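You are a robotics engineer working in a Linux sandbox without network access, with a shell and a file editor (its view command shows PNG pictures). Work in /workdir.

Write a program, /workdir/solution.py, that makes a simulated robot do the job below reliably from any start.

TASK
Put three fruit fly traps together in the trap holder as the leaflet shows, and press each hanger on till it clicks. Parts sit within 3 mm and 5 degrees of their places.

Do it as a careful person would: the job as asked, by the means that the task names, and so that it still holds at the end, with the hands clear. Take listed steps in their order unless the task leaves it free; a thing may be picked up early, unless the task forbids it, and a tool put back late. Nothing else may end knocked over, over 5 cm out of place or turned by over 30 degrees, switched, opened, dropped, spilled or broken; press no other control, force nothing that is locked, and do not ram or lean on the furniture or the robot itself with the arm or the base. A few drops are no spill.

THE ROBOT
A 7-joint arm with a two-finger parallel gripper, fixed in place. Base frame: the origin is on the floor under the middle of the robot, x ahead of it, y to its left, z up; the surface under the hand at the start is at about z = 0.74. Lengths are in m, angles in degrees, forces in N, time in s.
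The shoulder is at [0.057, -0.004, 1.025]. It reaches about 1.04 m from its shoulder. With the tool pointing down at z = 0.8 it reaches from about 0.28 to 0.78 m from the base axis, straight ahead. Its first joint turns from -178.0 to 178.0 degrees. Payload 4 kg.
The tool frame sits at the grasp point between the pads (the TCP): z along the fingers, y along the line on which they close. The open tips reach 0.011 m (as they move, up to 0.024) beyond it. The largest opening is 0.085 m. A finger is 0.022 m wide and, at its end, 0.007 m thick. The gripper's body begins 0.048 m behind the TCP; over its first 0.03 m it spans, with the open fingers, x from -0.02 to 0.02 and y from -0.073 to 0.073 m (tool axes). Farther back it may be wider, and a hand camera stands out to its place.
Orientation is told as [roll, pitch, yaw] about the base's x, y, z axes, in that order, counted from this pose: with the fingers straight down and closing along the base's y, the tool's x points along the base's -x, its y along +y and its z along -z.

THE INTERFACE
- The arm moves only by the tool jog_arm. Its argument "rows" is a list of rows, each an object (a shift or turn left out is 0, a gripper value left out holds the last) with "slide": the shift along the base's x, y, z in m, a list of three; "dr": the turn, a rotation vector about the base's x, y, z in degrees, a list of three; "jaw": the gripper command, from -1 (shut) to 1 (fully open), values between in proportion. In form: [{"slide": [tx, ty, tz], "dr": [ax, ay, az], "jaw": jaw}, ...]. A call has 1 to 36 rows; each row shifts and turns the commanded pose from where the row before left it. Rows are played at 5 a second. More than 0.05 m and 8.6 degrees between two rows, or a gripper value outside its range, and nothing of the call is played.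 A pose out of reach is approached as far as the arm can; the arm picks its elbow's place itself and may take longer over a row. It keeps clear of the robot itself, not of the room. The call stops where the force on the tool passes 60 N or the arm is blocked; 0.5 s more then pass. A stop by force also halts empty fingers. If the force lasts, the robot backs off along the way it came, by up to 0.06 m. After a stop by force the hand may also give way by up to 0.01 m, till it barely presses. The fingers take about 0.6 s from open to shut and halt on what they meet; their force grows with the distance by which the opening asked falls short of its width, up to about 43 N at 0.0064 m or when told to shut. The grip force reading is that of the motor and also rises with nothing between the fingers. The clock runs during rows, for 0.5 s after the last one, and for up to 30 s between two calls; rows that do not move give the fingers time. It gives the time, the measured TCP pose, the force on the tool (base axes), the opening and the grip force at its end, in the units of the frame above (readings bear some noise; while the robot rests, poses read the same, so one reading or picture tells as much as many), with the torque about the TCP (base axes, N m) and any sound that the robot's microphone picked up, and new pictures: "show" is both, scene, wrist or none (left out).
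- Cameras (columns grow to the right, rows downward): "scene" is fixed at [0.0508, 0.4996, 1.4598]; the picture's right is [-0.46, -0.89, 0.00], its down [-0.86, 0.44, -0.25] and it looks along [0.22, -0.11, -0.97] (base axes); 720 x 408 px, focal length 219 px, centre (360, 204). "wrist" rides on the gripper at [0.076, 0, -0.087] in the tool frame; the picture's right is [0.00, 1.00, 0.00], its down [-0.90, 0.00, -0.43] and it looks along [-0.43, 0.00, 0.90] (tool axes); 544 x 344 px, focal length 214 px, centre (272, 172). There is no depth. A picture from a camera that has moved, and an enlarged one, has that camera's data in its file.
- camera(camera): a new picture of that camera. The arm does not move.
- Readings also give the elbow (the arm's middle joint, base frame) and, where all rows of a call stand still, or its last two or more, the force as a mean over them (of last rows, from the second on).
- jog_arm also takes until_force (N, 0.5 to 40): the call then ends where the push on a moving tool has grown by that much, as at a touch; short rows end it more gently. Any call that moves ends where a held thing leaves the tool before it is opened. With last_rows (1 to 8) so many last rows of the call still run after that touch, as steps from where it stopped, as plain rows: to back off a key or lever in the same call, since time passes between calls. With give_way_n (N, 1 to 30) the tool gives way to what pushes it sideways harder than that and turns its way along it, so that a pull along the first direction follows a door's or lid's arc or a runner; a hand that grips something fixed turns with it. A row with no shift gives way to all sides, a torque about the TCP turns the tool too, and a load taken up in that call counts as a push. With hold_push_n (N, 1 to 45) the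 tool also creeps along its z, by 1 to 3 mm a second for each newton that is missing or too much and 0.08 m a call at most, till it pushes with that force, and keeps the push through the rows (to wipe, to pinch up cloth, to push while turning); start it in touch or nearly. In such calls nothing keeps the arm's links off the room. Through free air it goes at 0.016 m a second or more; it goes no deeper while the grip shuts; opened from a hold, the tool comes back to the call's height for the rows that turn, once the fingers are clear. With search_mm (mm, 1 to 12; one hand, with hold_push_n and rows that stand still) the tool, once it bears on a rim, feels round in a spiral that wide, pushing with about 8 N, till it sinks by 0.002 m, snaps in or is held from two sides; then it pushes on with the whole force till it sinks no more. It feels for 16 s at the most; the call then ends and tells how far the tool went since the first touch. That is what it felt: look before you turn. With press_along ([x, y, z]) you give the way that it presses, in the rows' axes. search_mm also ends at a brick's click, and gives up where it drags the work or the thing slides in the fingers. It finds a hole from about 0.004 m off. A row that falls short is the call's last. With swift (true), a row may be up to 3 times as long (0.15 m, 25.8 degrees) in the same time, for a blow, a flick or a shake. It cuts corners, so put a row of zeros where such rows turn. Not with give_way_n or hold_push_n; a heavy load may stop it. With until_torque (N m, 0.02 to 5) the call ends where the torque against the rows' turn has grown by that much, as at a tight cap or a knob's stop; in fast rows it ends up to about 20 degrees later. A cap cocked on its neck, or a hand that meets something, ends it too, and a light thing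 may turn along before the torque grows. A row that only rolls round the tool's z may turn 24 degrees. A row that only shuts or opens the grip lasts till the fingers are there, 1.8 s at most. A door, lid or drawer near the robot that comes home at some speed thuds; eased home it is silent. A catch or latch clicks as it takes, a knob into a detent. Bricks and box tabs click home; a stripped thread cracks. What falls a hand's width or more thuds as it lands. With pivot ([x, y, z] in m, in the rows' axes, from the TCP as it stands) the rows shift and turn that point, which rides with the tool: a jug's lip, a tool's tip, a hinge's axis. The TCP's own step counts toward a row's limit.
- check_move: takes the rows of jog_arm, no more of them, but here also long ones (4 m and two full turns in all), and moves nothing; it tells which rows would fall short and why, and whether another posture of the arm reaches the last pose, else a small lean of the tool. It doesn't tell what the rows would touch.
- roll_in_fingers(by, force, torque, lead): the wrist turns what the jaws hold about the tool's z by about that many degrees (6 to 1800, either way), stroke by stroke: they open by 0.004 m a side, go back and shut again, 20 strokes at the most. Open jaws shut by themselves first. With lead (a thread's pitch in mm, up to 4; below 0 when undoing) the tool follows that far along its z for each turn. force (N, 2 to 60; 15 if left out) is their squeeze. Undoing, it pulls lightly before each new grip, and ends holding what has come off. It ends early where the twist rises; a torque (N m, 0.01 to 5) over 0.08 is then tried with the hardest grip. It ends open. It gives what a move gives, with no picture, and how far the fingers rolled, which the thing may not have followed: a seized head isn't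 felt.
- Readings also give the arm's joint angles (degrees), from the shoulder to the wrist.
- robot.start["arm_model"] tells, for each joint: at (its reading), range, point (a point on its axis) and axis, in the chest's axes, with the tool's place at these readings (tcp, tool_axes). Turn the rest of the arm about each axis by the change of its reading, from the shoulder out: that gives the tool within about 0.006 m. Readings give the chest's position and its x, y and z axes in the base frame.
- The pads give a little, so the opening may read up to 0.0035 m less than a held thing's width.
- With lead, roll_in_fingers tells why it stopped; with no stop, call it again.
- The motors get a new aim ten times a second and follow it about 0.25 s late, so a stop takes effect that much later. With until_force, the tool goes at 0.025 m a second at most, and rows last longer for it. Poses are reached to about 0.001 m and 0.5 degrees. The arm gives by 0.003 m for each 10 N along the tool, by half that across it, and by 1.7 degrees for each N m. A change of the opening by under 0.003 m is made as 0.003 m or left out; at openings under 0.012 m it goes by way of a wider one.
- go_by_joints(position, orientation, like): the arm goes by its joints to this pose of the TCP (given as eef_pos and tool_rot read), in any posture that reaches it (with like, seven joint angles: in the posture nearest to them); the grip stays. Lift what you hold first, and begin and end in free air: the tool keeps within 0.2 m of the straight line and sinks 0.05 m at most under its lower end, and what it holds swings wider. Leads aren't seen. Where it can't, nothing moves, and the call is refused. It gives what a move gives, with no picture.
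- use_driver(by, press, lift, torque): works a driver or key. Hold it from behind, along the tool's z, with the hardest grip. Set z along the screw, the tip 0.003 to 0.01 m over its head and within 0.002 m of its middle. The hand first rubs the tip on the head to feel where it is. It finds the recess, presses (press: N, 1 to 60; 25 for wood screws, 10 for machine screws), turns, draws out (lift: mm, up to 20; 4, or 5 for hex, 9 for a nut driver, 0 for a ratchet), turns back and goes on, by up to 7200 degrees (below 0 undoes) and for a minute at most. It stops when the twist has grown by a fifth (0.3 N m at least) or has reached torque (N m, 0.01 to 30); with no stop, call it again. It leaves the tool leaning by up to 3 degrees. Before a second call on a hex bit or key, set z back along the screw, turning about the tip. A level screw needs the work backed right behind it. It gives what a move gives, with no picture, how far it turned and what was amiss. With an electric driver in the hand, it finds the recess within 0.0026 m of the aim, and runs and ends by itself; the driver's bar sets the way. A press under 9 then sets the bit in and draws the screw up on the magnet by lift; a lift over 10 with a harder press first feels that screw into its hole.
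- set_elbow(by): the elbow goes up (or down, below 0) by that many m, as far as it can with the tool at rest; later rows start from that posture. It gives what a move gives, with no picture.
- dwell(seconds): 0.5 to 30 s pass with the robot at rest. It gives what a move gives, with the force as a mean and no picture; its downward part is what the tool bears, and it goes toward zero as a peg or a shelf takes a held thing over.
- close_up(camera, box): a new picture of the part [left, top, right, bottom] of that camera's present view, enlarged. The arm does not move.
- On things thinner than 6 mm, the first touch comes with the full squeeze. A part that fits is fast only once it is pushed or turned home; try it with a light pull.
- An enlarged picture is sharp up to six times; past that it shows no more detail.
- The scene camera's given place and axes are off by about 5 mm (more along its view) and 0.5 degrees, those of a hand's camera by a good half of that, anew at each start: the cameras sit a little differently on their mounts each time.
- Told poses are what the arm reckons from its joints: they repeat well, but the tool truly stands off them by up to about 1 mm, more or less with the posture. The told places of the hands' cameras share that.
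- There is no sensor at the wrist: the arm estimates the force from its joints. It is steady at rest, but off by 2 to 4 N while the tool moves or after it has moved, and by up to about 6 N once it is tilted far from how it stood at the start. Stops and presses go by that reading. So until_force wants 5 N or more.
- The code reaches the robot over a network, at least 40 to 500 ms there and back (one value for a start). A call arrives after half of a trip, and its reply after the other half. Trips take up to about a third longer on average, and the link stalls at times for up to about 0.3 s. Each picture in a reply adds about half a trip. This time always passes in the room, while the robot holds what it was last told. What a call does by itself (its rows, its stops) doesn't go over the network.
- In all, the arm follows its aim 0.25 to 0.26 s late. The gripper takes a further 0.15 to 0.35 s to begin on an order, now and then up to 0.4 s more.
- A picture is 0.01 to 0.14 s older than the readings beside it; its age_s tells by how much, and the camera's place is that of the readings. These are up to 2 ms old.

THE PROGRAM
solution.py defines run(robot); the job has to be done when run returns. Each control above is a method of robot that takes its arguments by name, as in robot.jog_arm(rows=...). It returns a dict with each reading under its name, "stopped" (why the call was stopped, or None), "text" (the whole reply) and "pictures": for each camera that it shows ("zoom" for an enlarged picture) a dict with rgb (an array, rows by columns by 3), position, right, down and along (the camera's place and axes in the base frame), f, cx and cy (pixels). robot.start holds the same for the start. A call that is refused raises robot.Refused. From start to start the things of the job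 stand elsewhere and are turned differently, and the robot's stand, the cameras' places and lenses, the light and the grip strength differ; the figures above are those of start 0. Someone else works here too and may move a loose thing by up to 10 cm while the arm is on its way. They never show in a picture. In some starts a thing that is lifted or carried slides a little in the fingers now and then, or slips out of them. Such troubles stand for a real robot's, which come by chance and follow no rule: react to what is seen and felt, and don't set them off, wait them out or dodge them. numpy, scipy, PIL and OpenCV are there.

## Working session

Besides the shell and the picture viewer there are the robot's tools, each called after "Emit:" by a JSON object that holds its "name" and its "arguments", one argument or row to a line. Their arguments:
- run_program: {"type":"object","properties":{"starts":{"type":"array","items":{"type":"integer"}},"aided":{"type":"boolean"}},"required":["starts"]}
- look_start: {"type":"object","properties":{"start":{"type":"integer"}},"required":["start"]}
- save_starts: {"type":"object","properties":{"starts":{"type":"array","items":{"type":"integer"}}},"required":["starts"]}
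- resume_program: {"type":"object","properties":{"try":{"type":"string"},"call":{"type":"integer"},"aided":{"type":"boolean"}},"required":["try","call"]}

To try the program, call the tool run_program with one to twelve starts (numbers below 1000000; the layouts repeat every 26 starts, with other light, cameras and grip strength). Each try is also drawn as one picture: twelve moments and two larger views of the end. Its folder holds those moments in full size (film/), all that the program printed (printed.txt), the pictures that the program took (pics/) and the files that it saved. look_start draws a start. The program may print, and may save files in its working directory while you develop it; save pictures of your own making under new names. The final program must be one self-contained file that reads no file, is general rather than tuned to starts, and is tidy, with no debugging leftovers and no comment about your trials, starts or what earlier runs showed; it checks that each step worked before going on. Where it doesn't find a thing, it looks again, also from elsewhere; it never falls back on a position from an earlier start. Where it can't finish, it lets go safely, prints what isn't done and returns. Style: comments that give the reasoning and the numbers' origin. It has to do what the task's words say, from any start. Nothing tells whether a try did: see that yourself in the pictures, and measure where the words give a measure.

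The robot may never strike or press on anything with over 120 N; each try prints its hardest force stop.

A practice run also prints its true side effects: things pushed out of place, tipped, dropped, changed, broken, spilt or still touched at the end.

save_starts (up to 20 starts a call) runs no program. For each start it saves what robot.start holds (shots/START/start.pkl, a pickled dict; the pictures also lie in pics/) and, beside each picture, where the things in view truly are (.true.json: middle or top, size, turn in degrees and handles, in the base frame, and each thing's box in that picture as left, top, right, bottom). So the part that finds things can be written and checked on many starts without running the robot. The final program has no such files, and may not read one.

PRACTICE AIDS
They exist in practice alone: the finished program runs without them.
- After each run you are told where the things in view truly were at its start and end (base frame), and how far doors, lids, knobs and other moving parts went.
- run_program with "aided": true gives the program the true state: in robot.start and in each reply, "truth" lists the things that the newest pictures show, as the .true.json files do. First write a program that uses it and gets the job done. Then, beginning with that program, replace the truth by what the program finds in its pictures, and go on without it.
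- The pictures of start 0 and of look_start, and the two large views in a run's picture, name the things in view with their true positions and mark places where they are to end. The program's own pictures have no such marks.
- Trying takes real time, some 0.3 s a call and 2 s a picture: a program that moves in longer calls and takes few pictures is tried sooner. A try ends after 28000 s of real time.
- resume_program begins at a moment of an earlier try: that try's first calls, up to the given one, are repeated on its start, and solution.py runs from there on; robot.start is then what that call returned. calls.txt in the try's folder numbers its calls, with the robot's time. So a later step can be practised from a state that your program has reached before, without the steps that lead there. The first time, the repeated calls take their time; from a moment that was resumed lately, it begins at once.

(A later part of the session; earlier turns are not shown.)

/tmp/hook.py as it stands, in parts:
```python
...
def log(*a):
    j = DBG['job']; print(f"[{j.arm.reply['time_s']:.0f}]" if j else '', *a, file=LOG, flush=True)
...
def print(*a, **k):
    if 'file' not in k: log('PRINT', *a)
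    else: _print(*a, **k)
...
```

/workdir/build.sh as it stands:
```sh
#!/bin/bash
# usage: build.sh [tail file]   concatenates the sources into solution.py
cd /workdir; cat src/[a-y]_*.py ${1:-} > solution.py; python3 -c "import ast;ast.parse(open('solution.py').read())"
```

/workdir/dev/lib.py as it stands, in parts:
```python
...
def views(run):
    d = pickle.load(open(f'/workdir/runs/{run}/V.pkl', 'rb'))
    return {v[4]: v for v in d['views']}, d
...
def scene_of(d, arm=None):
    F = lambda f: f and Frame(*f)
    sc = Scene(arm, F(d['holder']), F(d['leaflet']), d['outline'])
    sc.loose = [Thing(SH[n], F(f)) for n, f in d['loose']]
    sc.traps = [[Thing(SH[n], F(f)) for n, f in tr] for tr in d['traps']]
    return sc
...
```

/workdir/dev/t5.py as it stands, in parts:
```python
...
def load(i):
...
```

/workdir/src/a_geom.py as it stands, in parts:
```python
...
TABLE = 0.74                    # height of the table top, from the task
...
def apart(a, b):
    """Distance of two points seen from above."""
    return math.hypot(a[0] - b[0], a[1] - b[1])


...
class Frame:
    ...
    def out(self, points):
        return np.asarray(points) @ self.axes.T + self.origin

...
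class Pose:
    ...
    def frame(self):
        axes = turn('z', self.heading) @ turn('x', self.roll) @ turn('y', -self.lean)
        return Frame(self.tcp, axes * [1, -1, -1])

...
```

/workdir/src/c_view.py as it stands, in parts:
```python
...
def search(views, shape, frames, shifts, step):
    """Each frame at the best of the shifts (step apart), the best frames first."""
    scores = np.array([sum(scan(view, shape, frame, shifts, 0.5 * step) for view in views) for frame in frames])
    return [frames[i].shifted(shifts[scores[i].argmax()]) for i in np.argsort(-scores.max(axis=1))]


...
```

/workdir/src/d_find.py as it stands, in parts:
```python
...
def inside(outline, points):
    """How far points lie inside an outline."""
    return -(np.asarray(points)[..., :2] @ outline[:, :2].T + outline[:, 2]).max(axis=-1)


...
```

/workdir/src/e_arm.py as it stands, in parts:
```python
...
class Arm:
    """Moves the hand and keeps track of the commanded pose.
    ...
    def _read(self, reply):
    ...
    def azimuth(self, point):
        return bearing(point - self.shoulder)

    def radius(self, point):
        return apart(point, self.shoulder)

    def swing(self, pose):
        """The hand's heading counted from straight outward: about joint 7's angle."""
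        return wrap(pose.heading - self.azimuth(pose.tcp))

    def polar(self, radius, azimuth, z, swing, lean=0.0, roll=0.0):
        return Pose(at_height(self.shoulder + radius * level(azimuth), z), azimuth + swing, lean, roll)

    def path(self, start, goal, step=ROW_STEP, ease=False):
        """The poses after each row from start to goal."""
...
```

```bash
cd /workdir; for f in runs/0{16,17,18,19,20,24,25,29}_start*/log.txt; do grep -B12 "n[0-9]* stop=.*held thing left\|slipped in the" $f 2>/dev/null | grep " grip \|held thing left\|slipped" | grep -v "PRINT.*held thing\|injected" | cut -c1-170 | sed "s#^#${f:5:11} #"; done; echo; grep -v "identify\|stem found" runs/029_start30/log.txt | grep -i "hanger" | head -20 | cut -c1-220
```

```text
016_start10 [54] #26 grip bowl at[-46.1   0.8   2.9] tilt0 c0.04 p0 h104.5 i0 take(sw50 l0 r-0) leave(sw51 l0) to[-12.5   0.    1.2] tilt0
016_start10 [65]   #31 n18 stop=stopped in row 5: the held thing left the tool; the commande at[-39.5   2.2  17.6] F[ 0.6  0.3 -0.1] o3.2 
016_start11 [72] #31 grip bowl at[ -1.6 -20.6   2.9] tilt0 c0.05 p0 h104.5 i0 take(sw-54 l0 r-0) leave(sw-46 l0) to[-12.5   0.    1.2] tilt0
016_start11 [101] #46 grip bowl at[-50.4 -13.3   2.9] tilt0 c0.34 p10 h104.5 i0 take(sw-5 l10 r-0) leave(sw-5 l10) to[0.  0.  1.2] tilt0
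016_start11 [112]   #51 n32 stop=stopped in row 7: the held thing left the tool; the commande at[-39.2 -22.6  20.4] F[-0.1  1.1 -0.8] o1.6 
016_start2/ [91] #28 grip hanger at[10.   8.   1.1] tilt90 c1.44 p-90 h13.5 i4 take(sw-95 l0 r0) leave(sw-108 l0) to[ -8.5 -16.    1.1] tilt90
016_start2/ [152] #41 grip bowl at[-24.3 -23.7   2.9] tilt0 c0.05 p0 h104.5 i0 take(sw-54 l0 r-0) leave(sw-46 l0) to[-12.5   0.    1.2] tilt0
016_start2/ [163]   #46 n15 stop=stopped in row 5: the held thing left the tool; the commande at[-22.3 -16.7  17.4] F[-1.4  1.4  0.8] o2.3 
016_start2/ [833] #279 grip dome at[45.3  6.7  2.9] tilt0 c0.78 p20 h62.5 i0 take(sw1 l20 r-0) leave(sw7 l20) to[12.4  0.   5.1] tilt0
016_start2/ [905] #296 grip hanger at[  0.4 -23.3   1.1] tilt90 c1.84 p-40 h10.5 i2 take(sw101 l50 r0) leave(sw53 l-40) to[-22. -22.   0.] tilt0
016_start2/ [916]   #301 n17 stop=stopped in row 3: the held thing left the tool; the commande at[ -0.4 -22.1   7.1] F[-0.8  1.1  0.3] o16.0 
016_start5/ [326] #126 grip cage at[ 19.  -16.9   1.2] tilt0 c0.46 p0 h10.5 i0 take(sw-9 l0 r-0) leave(sw-7 l0) to[12.4  0.   6.3] tilt0
016_start5/ [368] #142 grip plug at[ -7.3 -17.2   1.6] tilt0 c0.36 p0 h16.5 i0 take(sw-3 l0 r-0) leave(sw-3 l0) to[-12.6  -0.1   6.7] tilt0
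016_start5/ [379]   #147 n11 stop=stopped in row 6: the held thing left the tool; the commande at[-10.9 -12.5  13.6] F[-1.8  0.4  0.3] o25.2 
016_start5/ [432] #166 grip plug at[ -8.7 -15.9   1.6] tilt0 c0.40 p0 h16.5 i0 take(sw-49 l0 r-0) leave(sw-48 l0) to[-12.6  -0.1   6.7] tilt0
016_start5/ [468] #182 grip plug at[ 3.8 -9.7  1.6] tilt0 c0.40 p0 h16.5 i0 take(sw-46 l0 r-0) leave(sw-35 l0) to[-0.   0.   6.7] tilt0
016_start5/ [479]   #187 n16 stop=stopped in row 12: the held thing left the tool; the command at[  0.3 -11.3  13.6] F[-2.4 -0.6 -0.7] o26.4 
016_start8/ [105] #37 grip hanger at[ 5.1 10.   1.1] tilt90 c2.65 p-40 h10.5 i2 take(sw42 l50 r0) leave(sw71 l-40) to[-24. -24.   0.] tilt0
016_start8/ [115]   #42 n26 stop=stopped in row 26: the held thing left the tool; the command at[-25.2 -24.7   6.7] F[-0.1  0.2  0.6] o16.1 
016_start8/ [924] #233 grip bowl at[-34.5 -14.9   2.9] tilt0 c0.05 p0 h104.5 i0 take(sw57 l0 r-0) leave(sw53 l0) to[-12.5  -0.    1.2] tilt0
016_start8/ [933]   #237 n6 stop=stopped in row 6: the held thing left the tool; the commande at[-34.5 -15.   15.4] F[ 0.7  1.7 -0.4] o2.3 
016_start8/ [2335] #649 grip hanger at[-14.1 -24.    1.5] tilt0 c0.48 p0 h2.5 i0 take(sw42 l0 r-0) leave(sw68 l0) to[-12.5   0.   13. ] tilt0
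016_start8/ [2399] #675 grip hanger at[6.5 6.8 1.1] tilt90 c1.37 p-90 h0.5 i4 take(sw-20 l0 r-15) leave(sw-49 l0) to[  7.1 -14.9   1.1] tilt90
016_start8/ [2419]   #680 n22 stop=stopped in row 16: the held thing left the tool; the command at[  7.  -14.7  15.6] F[0.5 2.4 0.2] o16.1 thud
024_start2/ [587] #232 grip dome at[29.   5.8  2.8] tilt0 c0.54 p10 tw0 pl14 h62.5 i0 take(sw20 l10 r0) leave(sw10 l10) to[ 0.  -0.   5.1] tilt0
024_start2/ [625] #247 grip dome at[45.3  6.7  2.9] tilt0 c0.78 p20 tw0 pl14 h62.5 i0 take(sw1 l20 r0) leave(sw7 l20) to[12.5  0.   5.1] tilt0
024_start2/ [637]   #252 n28 stop=stopped in row 15: the held thing left the tool; the command at[ 22.9 -11.3  11.2] F[-0.7  1.   0.8] o0.0 
024_start4/ [648] #284 grip hanger at[ 34.  -22.    1.5] tilt0 c0.54 p0 tw0 pl14 h2.5 i0 take(sw11 l0 r0) leave(sw90 l0) to[-0. -0. 13.] tilt0
024_start4/ [693] #307 grip hanger at[  2.8 -22.8   1.1] tilt90 c0.32 p-90 tw0 pl14 h6.5 i9 take(sw17 l0 r0) leave(sw47 l0) to[  0.9 -16.9   1.1] tilt90
024_start4/ [708]   #312 n10 stop=stopped in row 9: the held thing left the tool; the commande at[  1.4 -17.4   6.3] F[0.6 1.3 0.1] o0.0 
024_start4/ [768] #332 grip hanger at[  2.5 -16.4   1.1] tilt90 c1.62 p-40 tw0 pl14 h6.5 i2 take(sw47 l50 r0) leave(sw40 l-40) to[-12.  -20.    0.4] tilt0
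024_start4/ [777]   #336 n6 stop=stopped in row 6: the held thing left the tool; the commande at[  3.  -17.    5.1] F[ 2.3  2.9 -1.3] o0.0 
024_start60 [780] #300 grip hanger at[-12.6   0.1  14.5] tilt0 c0.48 p0 tw0 pl14 h2.5 i0 take(sw64 l0 r0) leave(sw64 l0) to[-12.6   0.1  13. ] tilt0
024_start60 [806] #310 grip hanger at[41.9  0.3  1.1] tilt90 c1.56 p-40 tw0 pl14 h6.5 i2 take(sw-15 l50 r0) leave(sw-57 l-40) to[ 36.  -12.    0.4] tilt0
024_start60 [836] #323 grip hanger at[ 36.1 -12.    1.5] tilt0 c0.55 p0 tw0 pl14 h2.5 i0 take(sw-44 l0 r0) leave(sw-100 l0) to[ 0.   0.1 13. ] tilt0
024_start60 [847]   #328 n28 stop=stopped in row 16: the held thing left the tool; the command at[  8.8 -14.4   5.1] F[ 1.8 -0.3  0.7] o0.0 
025_start34 [419] #109 grip bowl at[-49.3 -12.5   3. ] tilt0 c0.52 b0 p20 tw0 pl14 h104.5 i0 take(sw36 l20 r0) leave(sw39 l20) to[-12.5  -0.    1.2] tilt0
025_start34 [442]   #118 n23 stop=stopped in row 11: the held thing left the tool; the command at[-26.7  -2.   19.5] F[0.7 0.5 0.3] o0.0 
025_start34 [767] #246 grip plug at[ -6.8 -17.1   1.6] tilt0 c0.39 b0 p0 tw0 pl14 h16.5 i0 take(sw-38 l0 r0) leave(sw-37 l0) to[-12.6  -0.    6.7] tilt0
025_start34 [799] #261 grip plug at[-24.3  -8.6   1.6] tilt0 c0.39 b0 p0 tw0 pl14 h16.5 i0 take(sw-36 l0 r0) leave(sw-25 l0) to[ 0.1 -0.2  6.7] tilt0
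025_start34 [808]   #265 n6 stop=stopped in row 6: the held thing left the tool; the commande at[-24.3  -8.6   6.5] F[ 0.   0.2 -1.7] o21.6 
025_start37 [125] #52 grip bowl at[-27.4   8.4   2.9] tilt0 c0.50 b0 p20 tw0 pl14 h104.5 i0 take(sw-10 l20 r0) leave(sw-8 l20) to[12.5  0.   1.2] tilt0
025_start37 [148]   #61 n31 stop=stopped in row 4: the held thing left the tool; the commande at[11.6 -6.5 19.1] F[-0.7 -1.8 -0.3] o0.0 
025_start37 [202] #80 grip cage at[ 17.7 -12.5   1.2] tilt0 c0.49 b0 p0 tw0 pl14 h10.5 i0 take(sw-45 l0 r0) leave(sw-46 l0) to[-12.5   0.    6.3] tilt0
025_start37 [213]   #85 n22 stop=stopped in row 11: the held thing left the tool; the command at[ -8.  -14.7   5.8] F[-0.2 -0.4 -0.7] o0.0 
025_start37 [624] #257 grip dome at[ 35.3 -20.4   2.9] tilt0 c0.32 b0 p0 tw0 pl14 h62.5 i0 take(sw53 l0 r0) leave(sw44 l0) to[-12.5   0.    5.1] tilt0
025_start37 [663] #272 grip dome at[48.8 -5.8  2.9] tilt0 c0.55 b0 p10 tw0 pl14 h62.5 i0 take(sw39 l10 r0) leave(sw40 l10) to[0.  0.1 5.1] tilt0
025_start37 [674]   #277 n32 stop=stopped in row 6: the held thing left the tool; the commande at[ 40.  -16.4  12.5] F[-0.5 -1.   0.3] o0.0 
025_start5/ [866] #309 grip hanger at[-7.9 -8.8  1.1] tilt90 c1.78 b0 p-50 tw0 pl14 h10.5 i2 take(sw-27 l40 r0) leave(sw31 l-50) to[-12.  -22.    0.4] tilt0
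025_start5/ [892]   #318 n5 stop=stopped in row 4: the held thing left the tool; the commande at[-13.5 -21.2   3.7] F[-2.1  0.9  0.6] o4.3 
029_start30 [640] #288 grip dome at[24.7  7.1  2.9] tilt0 c0.39 b0 p0 tw0 pl14 h62.5 i0 take(sw7 l0 r0) leave(sw-77 l0) to[12.7  0.1  5.1] tilt0
029_start30 [688] #306 grip hanger at[ 42.1 -21.9   1.1] tilt90 c1.63 b0 p50 tw0 pl14 h7.5 i2 take(sw-83 l-40 r0) leave(sw-49 l50) to[ 50.  -22.    0.4] tilt0
029_start30 [700]   #310 n6 stop=stopped in row 6: the held thing left the tool; the commande at[ 42.8 -22.7   5.4] F[ 0.9  0.1 -0.7] o0.0 

[132]   confirm hanger True moved[-0.5  0.1  0. ] err[-0.2 -0.8  0.4] tilt 90.4/90 yaw 79.7/-51.0
[132] #71 grip hanger at[12.8  6.8  1.1] tilt90 c1.32 b0 p90 tw90 pl14 h17.5 i4 take(sw7 l-0 r0) leave(sw8 l-15) to[ 41.3 -21.3   1.1] tilt90
[154]   v25 gauge hanger found [0.74, 0.58] moved[-0.2  0.7  0.5] 1.5deg o33.7 g32.9 err[ 0.  -1.1  0.7] tilt 90.0/91 yaw 178.8/-7.0
[178]   confirm hanger True moved[-0.1 -0.1  0. ] err[ 0.6 -0.   0.5] tilt 89.5/90 yaw 40.0/-140.0
[178] #85 grip hanger at[-2.1 -6.7  1.1] tilt90 c1.26 b0 p90 tw90 pl14 h17.5 i4 take(sw-6 l0 r-0) leave(sw-48 l-30) to[-39.  -22.    1.1] tilt90
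[201]   v27 gauge hanger found [0.78, 0.66] moved[-0.8  0.6 -0.4] 0.5deg o34.0 g33.5 err[-0.2 -0.2 -0.5] tilt 90.4/90 yaw 46.5/-134.0
[688]   confirm hanger True moved[ 1.8  0.5 -0.1] err[ 0.2 -0.5 -0.6] tilt 90.0/90 yaw 178.6/-1.0
[688] #306 grip hanger at[ 42.1 -21.9   1.1] tilt90 c1.63 b0 p50 tw0 pl14 h7.5 i2 take(sw-83 l-40 r0) leave(sw-49 l50) to[ 50.  -22.    0.4] tilt0
[782]   v84 admit hanger found 0.64 moved[0.2 0.4 0.1] err[ 57.7 269.7 136.6] tilt 0.0/90 yaw 26.6/-123.0
[786]   v85 admit hanger found 0.66 moved[ 0.7 -0.1  0.1] err[147.8 181.1 136.6] tilt 0.0/90 yaw 44.8/-123.0
[790]   v86 admit hanger found 0.69 moved[-0.3  0.1  0.2] err[235.8  89.5 136.7] tilt 0.0/90 yaw 93.5/-123.0
[813]   v87-90 LOCATE hanger place[659.5 389.9 757.5] q0.16 at[ 9.5 15.3  1.8] okFalse err[322.5 227.2  10.6] tilt 56.9/90 yaw 44.2/-123.0 cpu45
[868]   v91-94 LOCATE hanger place[594.9 -70.4 776.1] q0.00 at[ 41.6 -20.9  12.6] okTrue err[ 294.8 -260.7  110.9] tilt 122.9/90 yaw 114.8/-123.0 cpu42
[920]   v95-98 LOCATE hanger place[318.1 498.6 757.5] q0.24 at[-17.4  -1.    0.4] okFalse err[290.8   2.6  -3.2] tilt 45.4/90 yaw 60.1/-134.0 cpu44
[972]   v99-102 LOCATE hanger place[337.2 521.9 757.5] q0.22 at[-18.1   3.6   0.3] okFalse err[320.5  39.8  -8.7] tilt 88.7/90 yaw -124.4/-134.0 cpu45
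[1084]   v113 admit hanger found 0.69 moved[-0.   0.1  0.1] err[ 51.4 273.4 136.6] tilt 0.0/90 yaw 90.1/-123.0
[1088]   v114 admit hanger found 0.62 moved[0.8 0.3 0.2] err[142.4 186.  136.7] tilt 0.0/90 yaw 73.4/-123.0
[1091]   v115 admit hanger found 0.73 moved[0.8 0.1 0.3] err[230.9  95.5 136.8] tilt 0.0/90 yaw -2.8/-123.0
[1119]   v116-119 LOCATE hanger place[964.9 385.3 757.5] q0.16 at[32.1 33.7  8.7] okTrue err[611.9 191.6  70.4] tilt 148.0/90 yaw 67.5/-123.0 cpu40
[1173]   v120-123 LOCATE hanger place[594.9 -70.4 776.1] q0.00 at[ 42.1 -21.3  12.7] okTrue err[ 291.1 -271.4  121.6] tilt 41.1/90 yaw -91.1/-123.0 cpu45
```

View /workdir/runs/029_start30/film.png

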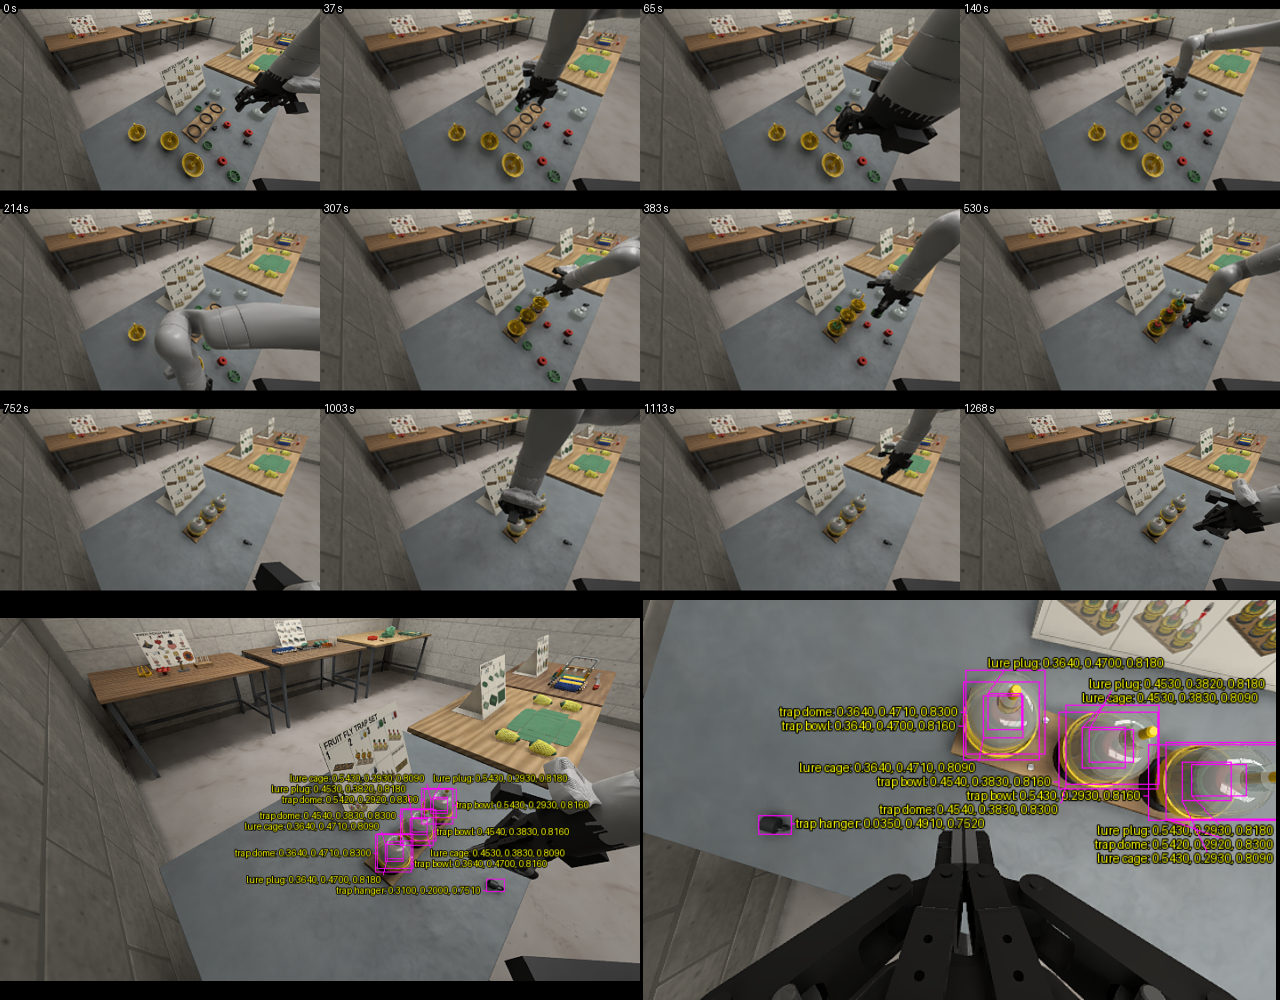

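```bash
cd /workdir; cat > dev/u16.py <<'EOF'
from lib import *
import os
for run in sorted(os.listdir('/workdir/runs')):
    if run[:3] not in ('024', '025', '029') or not os.path.exists(f'/workdir/runs/{run}/V.pkl'): continue
    V, d = views(run); 
    if not d['scene']: continue
    sc = scene_of(d['scene']); L = open(f'/workdir/runs/{run}/log.txt').read().split('\n'); shape = None; last = 0
    spots = []
    for i, l in enumerate(L):
        m = re.search(r' v(\d+)', l)
        if m: last = max(last, int(m.group(1)))
        if ' grip ' in l and '#' in l:
            shape = l.split('grip ')[1].split()[0]; to = np.fromstring(re.search(r'to\[(.*?)\]', l).group(1), sep=' ') / 100
            if to[2] < .011 + .001 and abs(to[1]) > .03 or abs(to[0]) > .2: spots.append(round(100 * inside(sc.outline, sc.holder.out(to))))
            g = l; vg = last
        if ('INJECTED DROP' in l) or ('stop=stopped' in l and 'held thing left' in l):
            at = sc.holder.out(np.fromstring(re.search(r' at\[(.*?)\]', l).group(1), sep=' ') / 100)
            before = [np.array(t['centre']) for n in V if n <= vg for t in V[n][3] or [] if shape in t['name']]
            after = {tuple(t['centre']) + (t['tilt'],) for n in V if last + 1 < n <= last + 7 for t in V[n][3] or [] if shape in t['name']}
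            new = [a for a in after if not before or min(np.linalg.norm(b - a[:3]) for b in before[-60:]) > .006]
            print(run, 'inj' if 'INJ' in l else 'NAT', shape, f'z{(at[2] - TABLE) * 100:.0f} edge{inside(sc.outline, at) * 100:.0f}', [(round(apart(a, at) * 100), a[3]) for a in new][:2])
    print('   ', run, 'spots from edge', spots)
EOF
./build.sh; cd dev; python3 u16.py | sort -k3,3 -k2,2 | cut -c1-150
```

```text
025_start34 NAT bowl z20 edge27 [(3, 0), (18, 66)]
025_start37 NAT bowl z19 edge22 [(6, 0)]
025_start1 inj bowl z19 edge7 []
025_start34 inj bowl z16 edge29 [(11, 0), (12, 66)]
025_start34 inj bowl z17 edge29 [(12, 66)]
025_start37 inj bowl z16 edge29 [(0, 0)]
025_start7 inj bowl z20 edge20 [(8, 0)]
029_start1 inj bowl z19 edge7 []
029_start33 inj bowl z16 edge29 []
025_start37 NAT cage z6 edge14 [(7, 0)]
025_start10 inj cage z6 edge18 []
025_start7 inj cage z19 edge29 [(13, 0)]
025_start9 inj cage z10 edge12 [(3, 0)]
024_start2 NAT dome z11 edge18 [(8, 0)]
025_start37 NAT dome z12 edge12 [(5, 0)]
025_start1 inj dome z23 edge29 [(11, 130)]
025_start1 inj dome z23 edge30 [(0, 25)]
025_start3 inj dome z25 edge30 [(156, 0)]
025_start34 inj dome z11 edge13 [(7, 0)]
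025_start37 inj dome z24 edge29 [(15, 130)]
025_start38 inj dome z24 edge28 [(18, 180)]
025_start7 inj dome z19 edge8 [(111, 130)]
029_start1 inj dome z23 edge29 [(1, 41)]
029_start3 inj dome z24 edge29 [(42, 90)]
029_start33 inj dome z19 edge24 [(2, 0)]
029_start7 inj dome z23 edge18 [(0, 0)]
    024_start11 spots from edge [7, 7, 14, 9]
    024_start12 spots from edge [13, 17, 31, 23]
    024_start2 spots from edge [7, 13, 17, 11, 7, 7]
    024_start27 spots from edge [7, 14, 5, 13, 7]
    024_start3 spots from edge [14, 7, 26, 13]
    024_start31 spots from edge [11, 7, 13, 7]
    024_start32 spots from edge [15, 16, 11, 32, 19]
    024_start36 spots from edge [24, 18, 14, 14, 14, 10]
    024_start4 spots from edge [5, 8, 17, 7, 12, 9, 11]
    024_start52 spots from edge [13, 9, 13, 23, 21, 15, 23, 19]
    024_start60 spots from edge [6, 19, 18, 14, 10, 14, 18]
    024_start8 spots from edge [7, 23, 21, 13, 7]
    025_start0 spots from edge [13, 9, 11]
    025_start1 spots from edge [17, 9, 13, 25, 9, 11, 11, 11, 11, 7]
    025_start10 spots from edge [30, 21, 19, 13, 13]
    025_start29 spots from edge [9, 15, 14, 7, 26, 26, 26, 11]
    025_start3 spots from edge [9, 8, 15, 5]
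    025_start34 spots from edge [21, 9, 17, 13, 9, 13, 9]
    025_start37 spots from edge [9, 7, 13, 14, 9, 13, 9]
    025_start38 spots from edge [6, 6, 7, 6, 11, 7, 6, 12, 9, 14, 27]
    025_start5 spots from edge [11, 7, 7, 13, 7]
    025_start6 spots from edge [7, 33, 20, 13, 13]
    025_start7 spots from edge [7, 7]
    025_start9 spots from edge [7, 13, 9, 14, 9]
    029_start0 spots from edge [13, 9, 13, 25]
    029_start1 spots from edge []
    029_start29 spots from edge [10, 14, 7, 26, 13]
    029_start3 spots from edge [9, 8]
    029_start30 spots from edge [8, 7, 7]
    029_start33 spots from edge [7, 7, 7]
    029_start37 spots from edge [11, 7, 14, 7]
    029_start38 spots from edge [13, 17, 32, 23]
    029_start6 spots from edge [7, 32, 23, 16, 11]
    029_start7 spots from edge [7, 6, 15, 13]
024_start4 NAT hanger z5 edge12 [(2, 113)]
024_start4 NAT hanger z6 edge12 [(2, 90)]
024_start60 NAT hanger z5 edge16 [(3, 90)]
025_start5 NAT hanger z4 edge8 [(14, 90)]
029_start30 NAT hanger z5 edge6 [(152, 90)]
025_start0 inj hanger z18 edge21 [(0, 0)]
025_start1 inj hanger z13 edge7 [(4, 0)]
025_start29 inj hanger z10 edge28 [(1, 90)]
025_start29 inj hanger z7 edge13 [(4, 0)]
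025_start37 inj hanger z5 edge10 [(13, 90)]
025_start5 inj hanger z17 edge29 [(0, 0)]
025_start5 inj hanger z17 edge29 [(26, 0)]
025_start5 inj hanger z19 edge29 [(20, 0)]
025_start6 inj hanger z13 edge21 [(3, 90)]
029_start0 inj hanger z7 edge24 [(3, 0)]
029_start29 inj hanger z7 edge13 [(5, 90)]
029_start37 inj hanger z5 edge13 [(2, 0)]
025_start34 NAT plug z6 edge20 []
025_start10 inj plug z12 edge26 []
025_start3 inj plug z16 edge18 [(8, 0)]
```

```bash
cd /workdir; sed -n 404,424p runs/029_start37/calls.txt; grep -n "" runs/029_start37/log.txt | sed -n '/\[80[0-9]\]/,$p' | cut -c1-200 | head -40
```

```text
404 824.0 s check_move
405 829.0 s jog_arm
406 830.5 s set_elbow
407 830.7 s close_up
408 833.7 s jog_arm
409 835.3 s jog_arm
410 837.4 s jog_arm
411 839.4 s jog_arm
412 839.7 s check_move
413 845.8 s jog_arm
414 849.4 s jog_arm
415 849.5 s check_move
416 852.9 s jog_arm
417 855.9 s jog_arm
418 858.5 s set_elbow
419 858.6 s close_up
420 862.9 s jog_arm
421 866.8 s jog_arm
422 868.8 s jog_arm
423 870.6 s jog_arm
424 871.2 s check_move
```

```bash
cd /workdir && cat > dev/t_flip2.py <<'EOF'


def run(robot):
    import pickle
    robot.start.setdefault('arm_model', None)
    if robot.start['arm_model'] is None: robot.start['arm_model'] = MODEL
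    arm = Arm(robot)
    def show(tag):
        p = arm.pose
        print(f"{tag} t{arm.reply['time_s']} r{arm.radius(p.tcp):.2f} az{arm.azimuth(p.tcp):.0f} z{p.tcp[2]:.2f} sw{arm.swing(p):.0f} l{p.lean:.0f}", arm.reply['joint angles'], 'elbow', arm.reply['elbow'])
    show('start'); az = arm.azimuth(arm.pose.tcp); sw = arm.swing(arm.pose)
    for args in ((.42, az, 1.08, 29), (.42, az, 1.08, sw), (.42, az, 1.08, 0), (.5, az, 1.08, 0), (.42, 45, 1.08, 29), (.42, 20, 1.08, 29)):
        pose = arm.polar(*args)
        angles = Rotation.from_matrix(pose.frame.axes * [-1, 1, -1]).as_euler('xyz', degrees=True)
        try:
            arm._read(robot.go_by_joints(position=pose.tcp.tolist(), orientation=angles.tolist(), like=[float(a) for a in (args[1], 30, 0, 70, 0, 80, args[3])])); show(f'OK {args}'); break
        except robot.Refused as e: print('REFUSED', args, e)
EOF
python3 -c "
import pickle; print('MODEL =', repr(pickle.load(open('shots/0/start.pkl','rb'))['arm_model']))" >> dev/t_flip2.py; ./build.sh dev/t_flip2.py
```

```text
(no output)
```

Emit:
{"name": "resume_program", "arguments": {
  "try": "029_start37",
  "call": 413
}}

```text
start 37: the program ran to its end; ended at 861 s after 2 calls; force stops 0; side effects: none; picture: runs/030_start37/film.png
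truly, at the start (base frame, m): trap bowl middle [0.318, 0.706, 0.804], turned 140.0 degrees; lure cage middle [0.49, 0.239, 0.751], turned 71.0 degrees; lure plug middle [0.206, 0.529, 0.756], turned 71.0 degrees; trap dome middle [0.652, 0.264, 0.779], turned -146.0 degrees; trap bowl middle [0.002, 0.715, 0.804], turned -6.0 degrees; lure cage middle [0.496, 0.589, 0.751], turned 24.0 degrees; lure plug middle [0.59, 0.455, 0.756], turned -115.0 degrees; trap dome middle [0.757, 0.066, 0.779], turned -79.0 degrees; trap bowl middle [0.296, 0.318, 0.804], turned 162.0 degrees; lure cage middle [0.423, 0.194, 0.751], turned -143.0 degrees; lure plug middle [0.22, 0.401, 0.756], turned -152.0 degrees; trap dome middle [0.558, 0.059, 0.779], turned 158.0 degrees; trap hanger middle [0.303, 0.45, 0.751], turned 155.0 degrees; trap hanger middle [0.542, 0.176, 0.751], turned -99.0 degrees; trap hanger middle [0.544, 0.523, 0.751], turned -88.0 degrees
truly, at the end (base frame, m): trap bowl middle [0.542, 0.364, 0.816], turned 110.0 degrees; lure cage middle [0.366, 0.542, 0.809], turned 101.0 degrees; lure plug middle [0.455, 0.453, 0.818], turned 44.0 degrees; trap dome middle [0.366, 0.542, 0.83], turned -113.0 degrees; trap bowl middle [0.454, 0.453, 0.816], turned -51.0 degrees; lure cage middle [0.542, 0.364, 0.809], turned 84.0 degrees; lure plug middle [0.542, 0.363, 0.818], turned -59.0 degrees; trap dome middle [0.542, 0.364, 0.83], turned -49.0 degrees; trap bowl middle [0.366, 0.542, 0.816], turned -162.0 degrees; lure cage middle [0.454, 0.453, 0.809], turned -128.0 degrees; lure plug middle [0.366, 0.542, 0.818], turned -169.0 degrees; trap dome middle [0.455, 0.453, 0.83], turned -172.0 degrees; trap hanger middle [0.454, 0.453, 0.887], turned -45.0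 degrees; trap hanger middle [0.366, 0.542, 0.887], turned 135.0 degrees; trap hanger middle [0.23, 0.371, 0.757], turned 93.0 degrees
start t845.8 r0.42 az70 z1.08 sw35 l-0 [120.9, 38.5, 96.3, 85.0, 141.6, -97.6, -104.2] elbow [-0.066, 0.235, 1.3502]
REFUSED (0.42, 70.07169294933574, 1.08, 29) it found no way there; nothing moved
OK (0.42, 70.07169294933574, 1.08, 34.629354255658654) t861.3 r0.42 az70 z1.08 sw35 l0 [67.7, 14.5, -2.0, 83.4, 0.4, 82.1, 35.3] elbow [0.1049, 0.0949, 1.4321]
```

```bash
cd /workdir; grep -n "60 N\|force on the tool passed\|blocked" runs/025_start5/texts.txt | cut -c1-300 | head; grep -v "identify\|stem found\|route" runs/025_start5/log.txt | grep -B10 -A8 "stop=stopped.*\(passed\|60\|blocked\|reached\)" | cut -c1-200 | head -50
```

```text
54:stopped in row 5: the force on the tool passed its limit at 77 N (the readings are from after the stop); the commanded pose is now the measured one
[1265] #440 grip hanger at[ 12.  -17.1   1.1] tilt90 c1.66 b0 p-40 tw0 pl14 h6.5 i2 take(sw103 l50 r0) leave(sw47 l-40) to[ 26.  -22.    0.4] tilt0
[1287]   v126 gauge hanger found [0.8, 0.69] moved[ 0.2  0.1 -0.4] 0.1deg o22.8 g26.0 err[ 0.4 -0.9  0.5] tilt 0.4/0 yaw 110.9/123.0
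[1302]   confirm hanger True moved[-0.1  0.8 -0.1] err[ 0.  -0.3  0.4] tilt 0.0/0 yaw 121.9/123.0
[1302] #453 grip hanger at[ 25.9 -22.    1. ] tilt0 c0.60 b0 p0 tw0 pl14 h2.5 i0 take(sw110 l-0 r0) leave(sw98 l0) to[12.5  0.1 13. ] tilt0
[1321]   v128 gauge hanger found [0.95, 0.96] moved[-0.5  0.2  0.3] 0.3deg o22.8 g26.0 err[ 0.5 -0.5 -0.2] tilt 0.6/0 yaw 135.2/136.0
[1321]   SKEWED [-0. -0.  0.]
[1321]   v130 EYE before 135.2 err[ 0.5 -0.4 -0. ] tilt 0.5/0 yaw 136.0/136.0
[1321]   #463 INJECTED DROP at[12.4  0.  17.4]
[1329] PRINT Looking again, since a free move ended early: the held thing left the tool (injected).
[1329] #463 free_hand holding False o4.3
[1329]   #464 n19 stop=stopped in row 5: the force on the tool passed its limit at  at[11.6 -4.4 17.6] F[0.8 2.4 2.7] o5.5 snap
[1332]   #465 n36 stop=stopped in row 3: the force on the tool changed by as much a at[11.5 -4.3 17.6] F[1.2 3.1 0.2] o5.5 
[1338] #467 survey
[1425]   v142 admit hanger found 0.94 moved[ 0.7 -0.3 -0.6] err[ 0.6  0.2 -0.1] tilt 0.0/0 yaw -33.2/148.0
[1425]   v143 EYE before -33.2 err[ 0.6  0.2 -0.1] tilt 0.0/0 yaw -34.4/148.0
[1425] #493 surveyed; missing []
[1425] #493 press_from_above 2
[1444]   pressed: clicked True sank 0.4 F0.5
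[1445]   v144 admit hanger found 0.97 moved[-0.  -0.3 -0.6] err[-0.1  0.3 -0.1] tilt 0.0/0 yaw -31.6/148.0
```

```bash
cd /workdir; grep "admit\|SKEW\|straighten\|stem found\|grip hanger\|grip bowl" runs/029_start38/log.txt | cut -c1-150 | awk '!/stem found/ || !seen[$2]++'; python3 - <<'EOF'
import pickle, numpy as np
d = pickle.load(open('runs/029_start38/V.pkl', 'rb'))['scene']
o, a = d['holder']; print('rings', [np.round((o + a[:, 0] * k * .125)[:2] * 1e3, 1).tolist() for k in (-1, 0, 1)])
for tr in d['traps']: print([(n, np.round(f[0][:2] * 1e3, 1).tolist()) for n, f in tr])
EOF
```

```text
[68] #37 grip bowl at[-26.2  -2.    2.9] tilt0 c0.05 b0 p0 tw0 pl14 h104.5 i0 take(sw55 l0 r0) leave(sw42 l0) to[-12.5   0.    1.2] tilt0
[84]   SKEWED [1.3 2.5 0. ]
[94]   v14 admit bowl found 0.82 moved[ 0.4 -0.   0. ] err[-0.5  0.4 -0.5] tilt 0.0/0
[99] #53 grip bowl at[-40.9 -20.    2.9] tilt0 c0.03 b0 p0 tw0 pl14 h104.5 i0 take(sw42 l0 r0) leave(sw41 l0) to[0.  0.  1.2] tilt0
[130]   v17 admit bowl found 0.80 moved[0.3 0.2 0.1] err[-0.3  1.1 -0.4] tilt 0.0/0
[134] #69 grip bowl at[-26.1 -19.4   2.9] tilt0 c0.02 b0 p0 tw0 pl14 h104.5 i0 take(sw31 l0 r0) leave(sw25 l0) to[12.5 -0.   1.2] tilt0
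[166]   v20 admit bowl found 0.84 moved[0.3 0.1 0.1] err[-0.   1.  -0.4] tilt 0.0/0
[193]   v23 stem found 1.00 moved[-0.3 -0.2  0. ] err[-0.9  0.2 -0.5] tilt 0.0/0
[208]   v24 admit cage found 0.94 moved[0.3 0.1 0.8] err[-1.   0.8  1.3] tilt 0.0/0
[229]   v27 stem found 1.00 moved[-0.4  0.1  0. ] err[-0.7  1.2 -0.5] tilt 0.0/0
[244]   v28 admit cage found 0.94 moved[ 0.3 -0.1  0.8] err[-0.9  0.6  1.3] tilt 0.0/0
[271]   v32 stem found 0.00 moved[0. 0. 0.] err[-0.   1.  -0.5] tilt 0.0/0
[275]   v34 stem found 0.99 moved[-0.7  0.6  0. ] err[-0.7  1.6 -0.5] tilt 0.0/0
[290]   v35 admit cage found 0.96 moved[0.5 0.1 0.9] err[-0.3  0.7  1.4] tilt 0.0/0
[317]   v38 stem found 0.97 moved[0.3 0.5 0. ] err[-0.6  0.7  0.5] tilt 0.0/0
[332]   v39 admit plug found 0.86 moved[0.4 0.  0.6] err[-0.7  0.8  0.6] tilt 0.0/0
[354]   v42 stem found 0.96 moved[1. 0. 0.] err[0.2 1.3 0.5] tilt 0.0/0
[369]   v43 admit plug found 0.89 moved[ 0.2 -0.   0.9] err[-0.1  0.7  0.9] tilt 0.0/0
[394]   v46 stem found 1.00 moved[ 0.6  0.6 -0. ] err[-0.1  2.2  0.5] tilt 0.0/0
[408]   v47 admit plug found 0.84 moved[ 0.3 -0.2  0.9] err[0.2 1.  0.9] tilt 0.0/0
[437]   v50 stem found 1.00 moved[ 0.9 -0.   0. ] err[0.4 0.7 0.5] tilt 0.0/0
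[452]   v51 admit dome found 0.70 moved[0.1 0.4 0.2] err[-0.6  1.1  0.7] tilt 0.0/0
[473]   v54 stem found 1.00 moved[ 0.2 -0.2  0. ] err[0.4 1.1 0.5] tilt 0.0/0
[473]   SKEWED [-2.4 -3.2  0. ]
[488]   v55 admit dome found 0.70 moved[-0.4  0.1  0.1] err[-0.4  0.7  0.6] tilt 0.0/0
[510]   v58 stem found 0.97 moved[-0.2 -0.2  0. ] err[-0.3  1.   0.5] tilt 0.0/0
[525]   v59 admit dome found 0.65 moved[ 0.  -0.2  0.6] err[0.2 0.3 1.1] tilt 0.0/0
[538] #252 grip hanger at[16.2 -9.7  1.2] tilt90 c1.59 b0 p50 tw0 pl14 h7.5 i2 take(sw-58 l-40 r0) leave(sw-54 l50) to[ 16.  -16.    0.4] tilt0
[576] #267 grip hanger at[ 15.9 -16.    1. ] tilt0 c0.54 b0 p0 tw0 pl14 h2.5 i0 take(sw-50 l-0 r0) leave(sw-94 l0) to[-12.6   0.1  13. ] tilt0
[596]   v64 stem found 1.00 moved[ 0.4  0.  -0. ] err[0.8 0.7 0.5] tilt 0.0/0
[596]   SKEWED [0. 0. 0.]
[620]   v66 admit hanger found 0.94 moved[ 0.1 -0.1 -0.3] err[-0.1  1.6  0.2] tilt 0.0/0 yaw -73.4/106.0
[620] #291 straighten (0, 'it stands off the middle of its ring')
[624] #293 grip hanger at[-12.6   0.2  14. ] tilt0 c0.51 b0 p0 tw0 pl14 h2.5 i0 take(sw-78 l0 r0) leave(sw-78 l0) to[-12.6   0.2  13. ] tilt0
[640]   v70 admit hanger found 0.94 moved[-0.3  0.1 -0.4] err[1.  1.3 0.1] tilt 0.0/0 yaw -88.1/90.0
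[654] #307 grip hanger at[-12.6 -13.5   1.2] tilt90 c1.64 b0 p50 tw0 pl14 h7.5 i2 take(sw-86 l-40 r0) leave(sw-50 l50) to[-34.  -12.    0.4] tilt0
[694] #322 grip hanger at[-34.  -12.1   1. ] tilt0 c0.50 b0 p0 tw0 pl14 h2.5 i0 take(sw-58 l-0 r-0) leave(sw-79 l0) to[-0.1  0.2 13. ] tilt0
[715]   v76 stem found 0.99 moved[-1.  -2.  -0.1] err[0.4 1.1 0.4] tilt 0.0/0
[738]   v78 admit hanger found 0.96 moved[ 0.2  0.1 -0.4] err[1.1 1.7 0.1] tilt 0.0/0 yaw -88.8/90.0
[754] #349 grip hanger at[-4.3 14.9  1.2] tilt90 c1.27 b0 p90 tw90 pl14 h17.5 i4 take(sw1 l15 r-0) leave(sw-111 l-15) to[-30.    7.    1.1] tilt90
[798] #365 grip hanger at[-29.7   5.8   1.1] tilt90 c1.55 b0 p-40 tw0 pl14 h6.5 i2 take(sw-22 l50 r0) leave(sw-54 l-40) to[-30.   -6.    0.4] tilt0
[840] #383 grip hanger at[-30.1  -5.9   1. ] tilt0 c0.60 b0 p0 tw0 pl14 h2.5 i0 take(sw76 l0 r0) leave(sw114 l0) to[12.4  0.1 13. ] tilt0
[859]   v87 stem found 0.48 moved[-0.4 -0.4 -0. ] err[-0.7  0.7  0.5] tilt 0.0/0
[882]   v89 admit hanger found 0.97 moved[ 0.3 -0.  -0.9] err[-1.3 -0.9 -0.4] tilt 0.0/0 yaw -91.2/-90.0
rings [[540.1, 25.4], [539.9, -99.6], [539.7, -224.6]]
[('bowl', [541.8, 26.7]), ('cage', [541.0, 26.8]), ('plug', [541.3, 26.8]), ('dome', [541.4, 26.1]), ('hanger', [540.0, 26.3])]
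[('bowl', [540.4, -100.9]), ('cage', [541.1, -98.4]), ('plug', [541.9, -98.3]), ('dome', [539.6, -101.3]), ('hanger', [541.1, -100.3])]
[('bowl', [540.4, -226.4]), ('cage', [540.7, -224.3]), ('plug', [540.2, -224.0]), ('dome', [540.2, -224.7]), ('hanger', [540.7, -225.9])]
```

```bash
cd /workdir; ls shots shots/12 shots/12/pics 2>/dev/null | head -40; python3 - <<'EOF'
import json, glob
for f in glob.glob('/workdir/shots/12/**/*.true.json', recursive=True)[:2] + glob.glob('/workdir/start0/pics/*.json')[:2]:
    d = json.load(open(f)); print(f, {t['name'] for t in d} if isinstance(d, list) else str(d)[:600])
EOF
```

```text
shots:
0
1
10
104
105
11
12
2
27
28
29
3
30
31
32
33
34
35
36
37
38
4
5
52
53
54
55
56
57
58
59
6
60
61
62
63
64
7
78
/workdir/shots/12/pics/000_wrist.true.json {'time_s': 0.0, 'things': [{'name': 'trap bowl', 'centre': [0.521, 0.162, 0.804], 'size': [0.091, 0.091, 0.129], 'yaw': -166.0, 'tilt': 0, 'foot_top_z': [0.74, 0.869], 'box': [486, 209, 544, 253]}, {'name': 'lure cage', 'centre': [0.646, 0.235, 0.751], 'size': [0.042, 0.042, 0.023], 'yaw': -99.0, 'tilt': 0, 'foot_top_z': [0.74, 0.763], 'box': [498, 256, 527, 277]}, {'name': 'lure plug', 'centre': [0.432, -0.198, 0.756], 'size': [0.033, 0.033, 0.032], 'yaw': -174.0, 'tilt': 0, 'foot_top_z': [0.74, 0.772], 'box': [330, 177, 353, 200]}, {'name': 'trap dome', 'centre': [0.675, -0.347, 0.779], 'siz
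/workdir/shots/12/pics/000_scene.true.json {'time_s': 0.0, 'things': [{'name': 'trap bowl', 'centre': [0.521, 0.162, 0.804], 'size': [0.091, 0.091, 0.129], 'yaw': -166.0, 'tilt': 0, 'foot_top_z': [0.74, 0.869], 'box': [218, 261, 265, 307]}, {'name': 'lure cage', 'centre': [0.646, 0.235, 0.751], 'size': [0.042, 0.042, 0.023], 'yaw': -99.0, 'tilt': 0, 'foot_top_z': [0.74, 0.763], 'box': [166, 336, 197, 365]}, {'name': 'lure plug', 'centre': [0.432, -0.198, 0.756], 'size': [0.033, 0.033, 0.032], 'yaw': -174.0, 'tilt': 0, 'foot_top_z': [0.74, 0.772], 'box': [254, 171, 268, 186]}, {'name': 'trap dome', 'centre': [0.675, -0.347, 0.779], 'siz
/workdir/start0/pics/000_wrist.json {'position': [0.3798, 0.0578, 1.1645], 'right': [-0.0022, 1.0, 0.0018], 'down': [0.9019, 0.0012, 0.432], 'along': [0.432, 0.0025, -0.9019], 'f': 213.5, 'cx': 272.0, 'cy': 172.0, 'age_s': 0.029}
/workdir/start0/pics/000_scene.json {'position': [0.0508, 0.4996, 1.4598], 'right': [-0.4555, -0.8902, 0.0], 'down': [-0.8624, 0.4413, -0.2481], 'along': [0.2208, -0.113, -0.9687], 'f': 218.8, 'cx': 360.0, 'cy': 204.0, 'age_s': 0.024}
```

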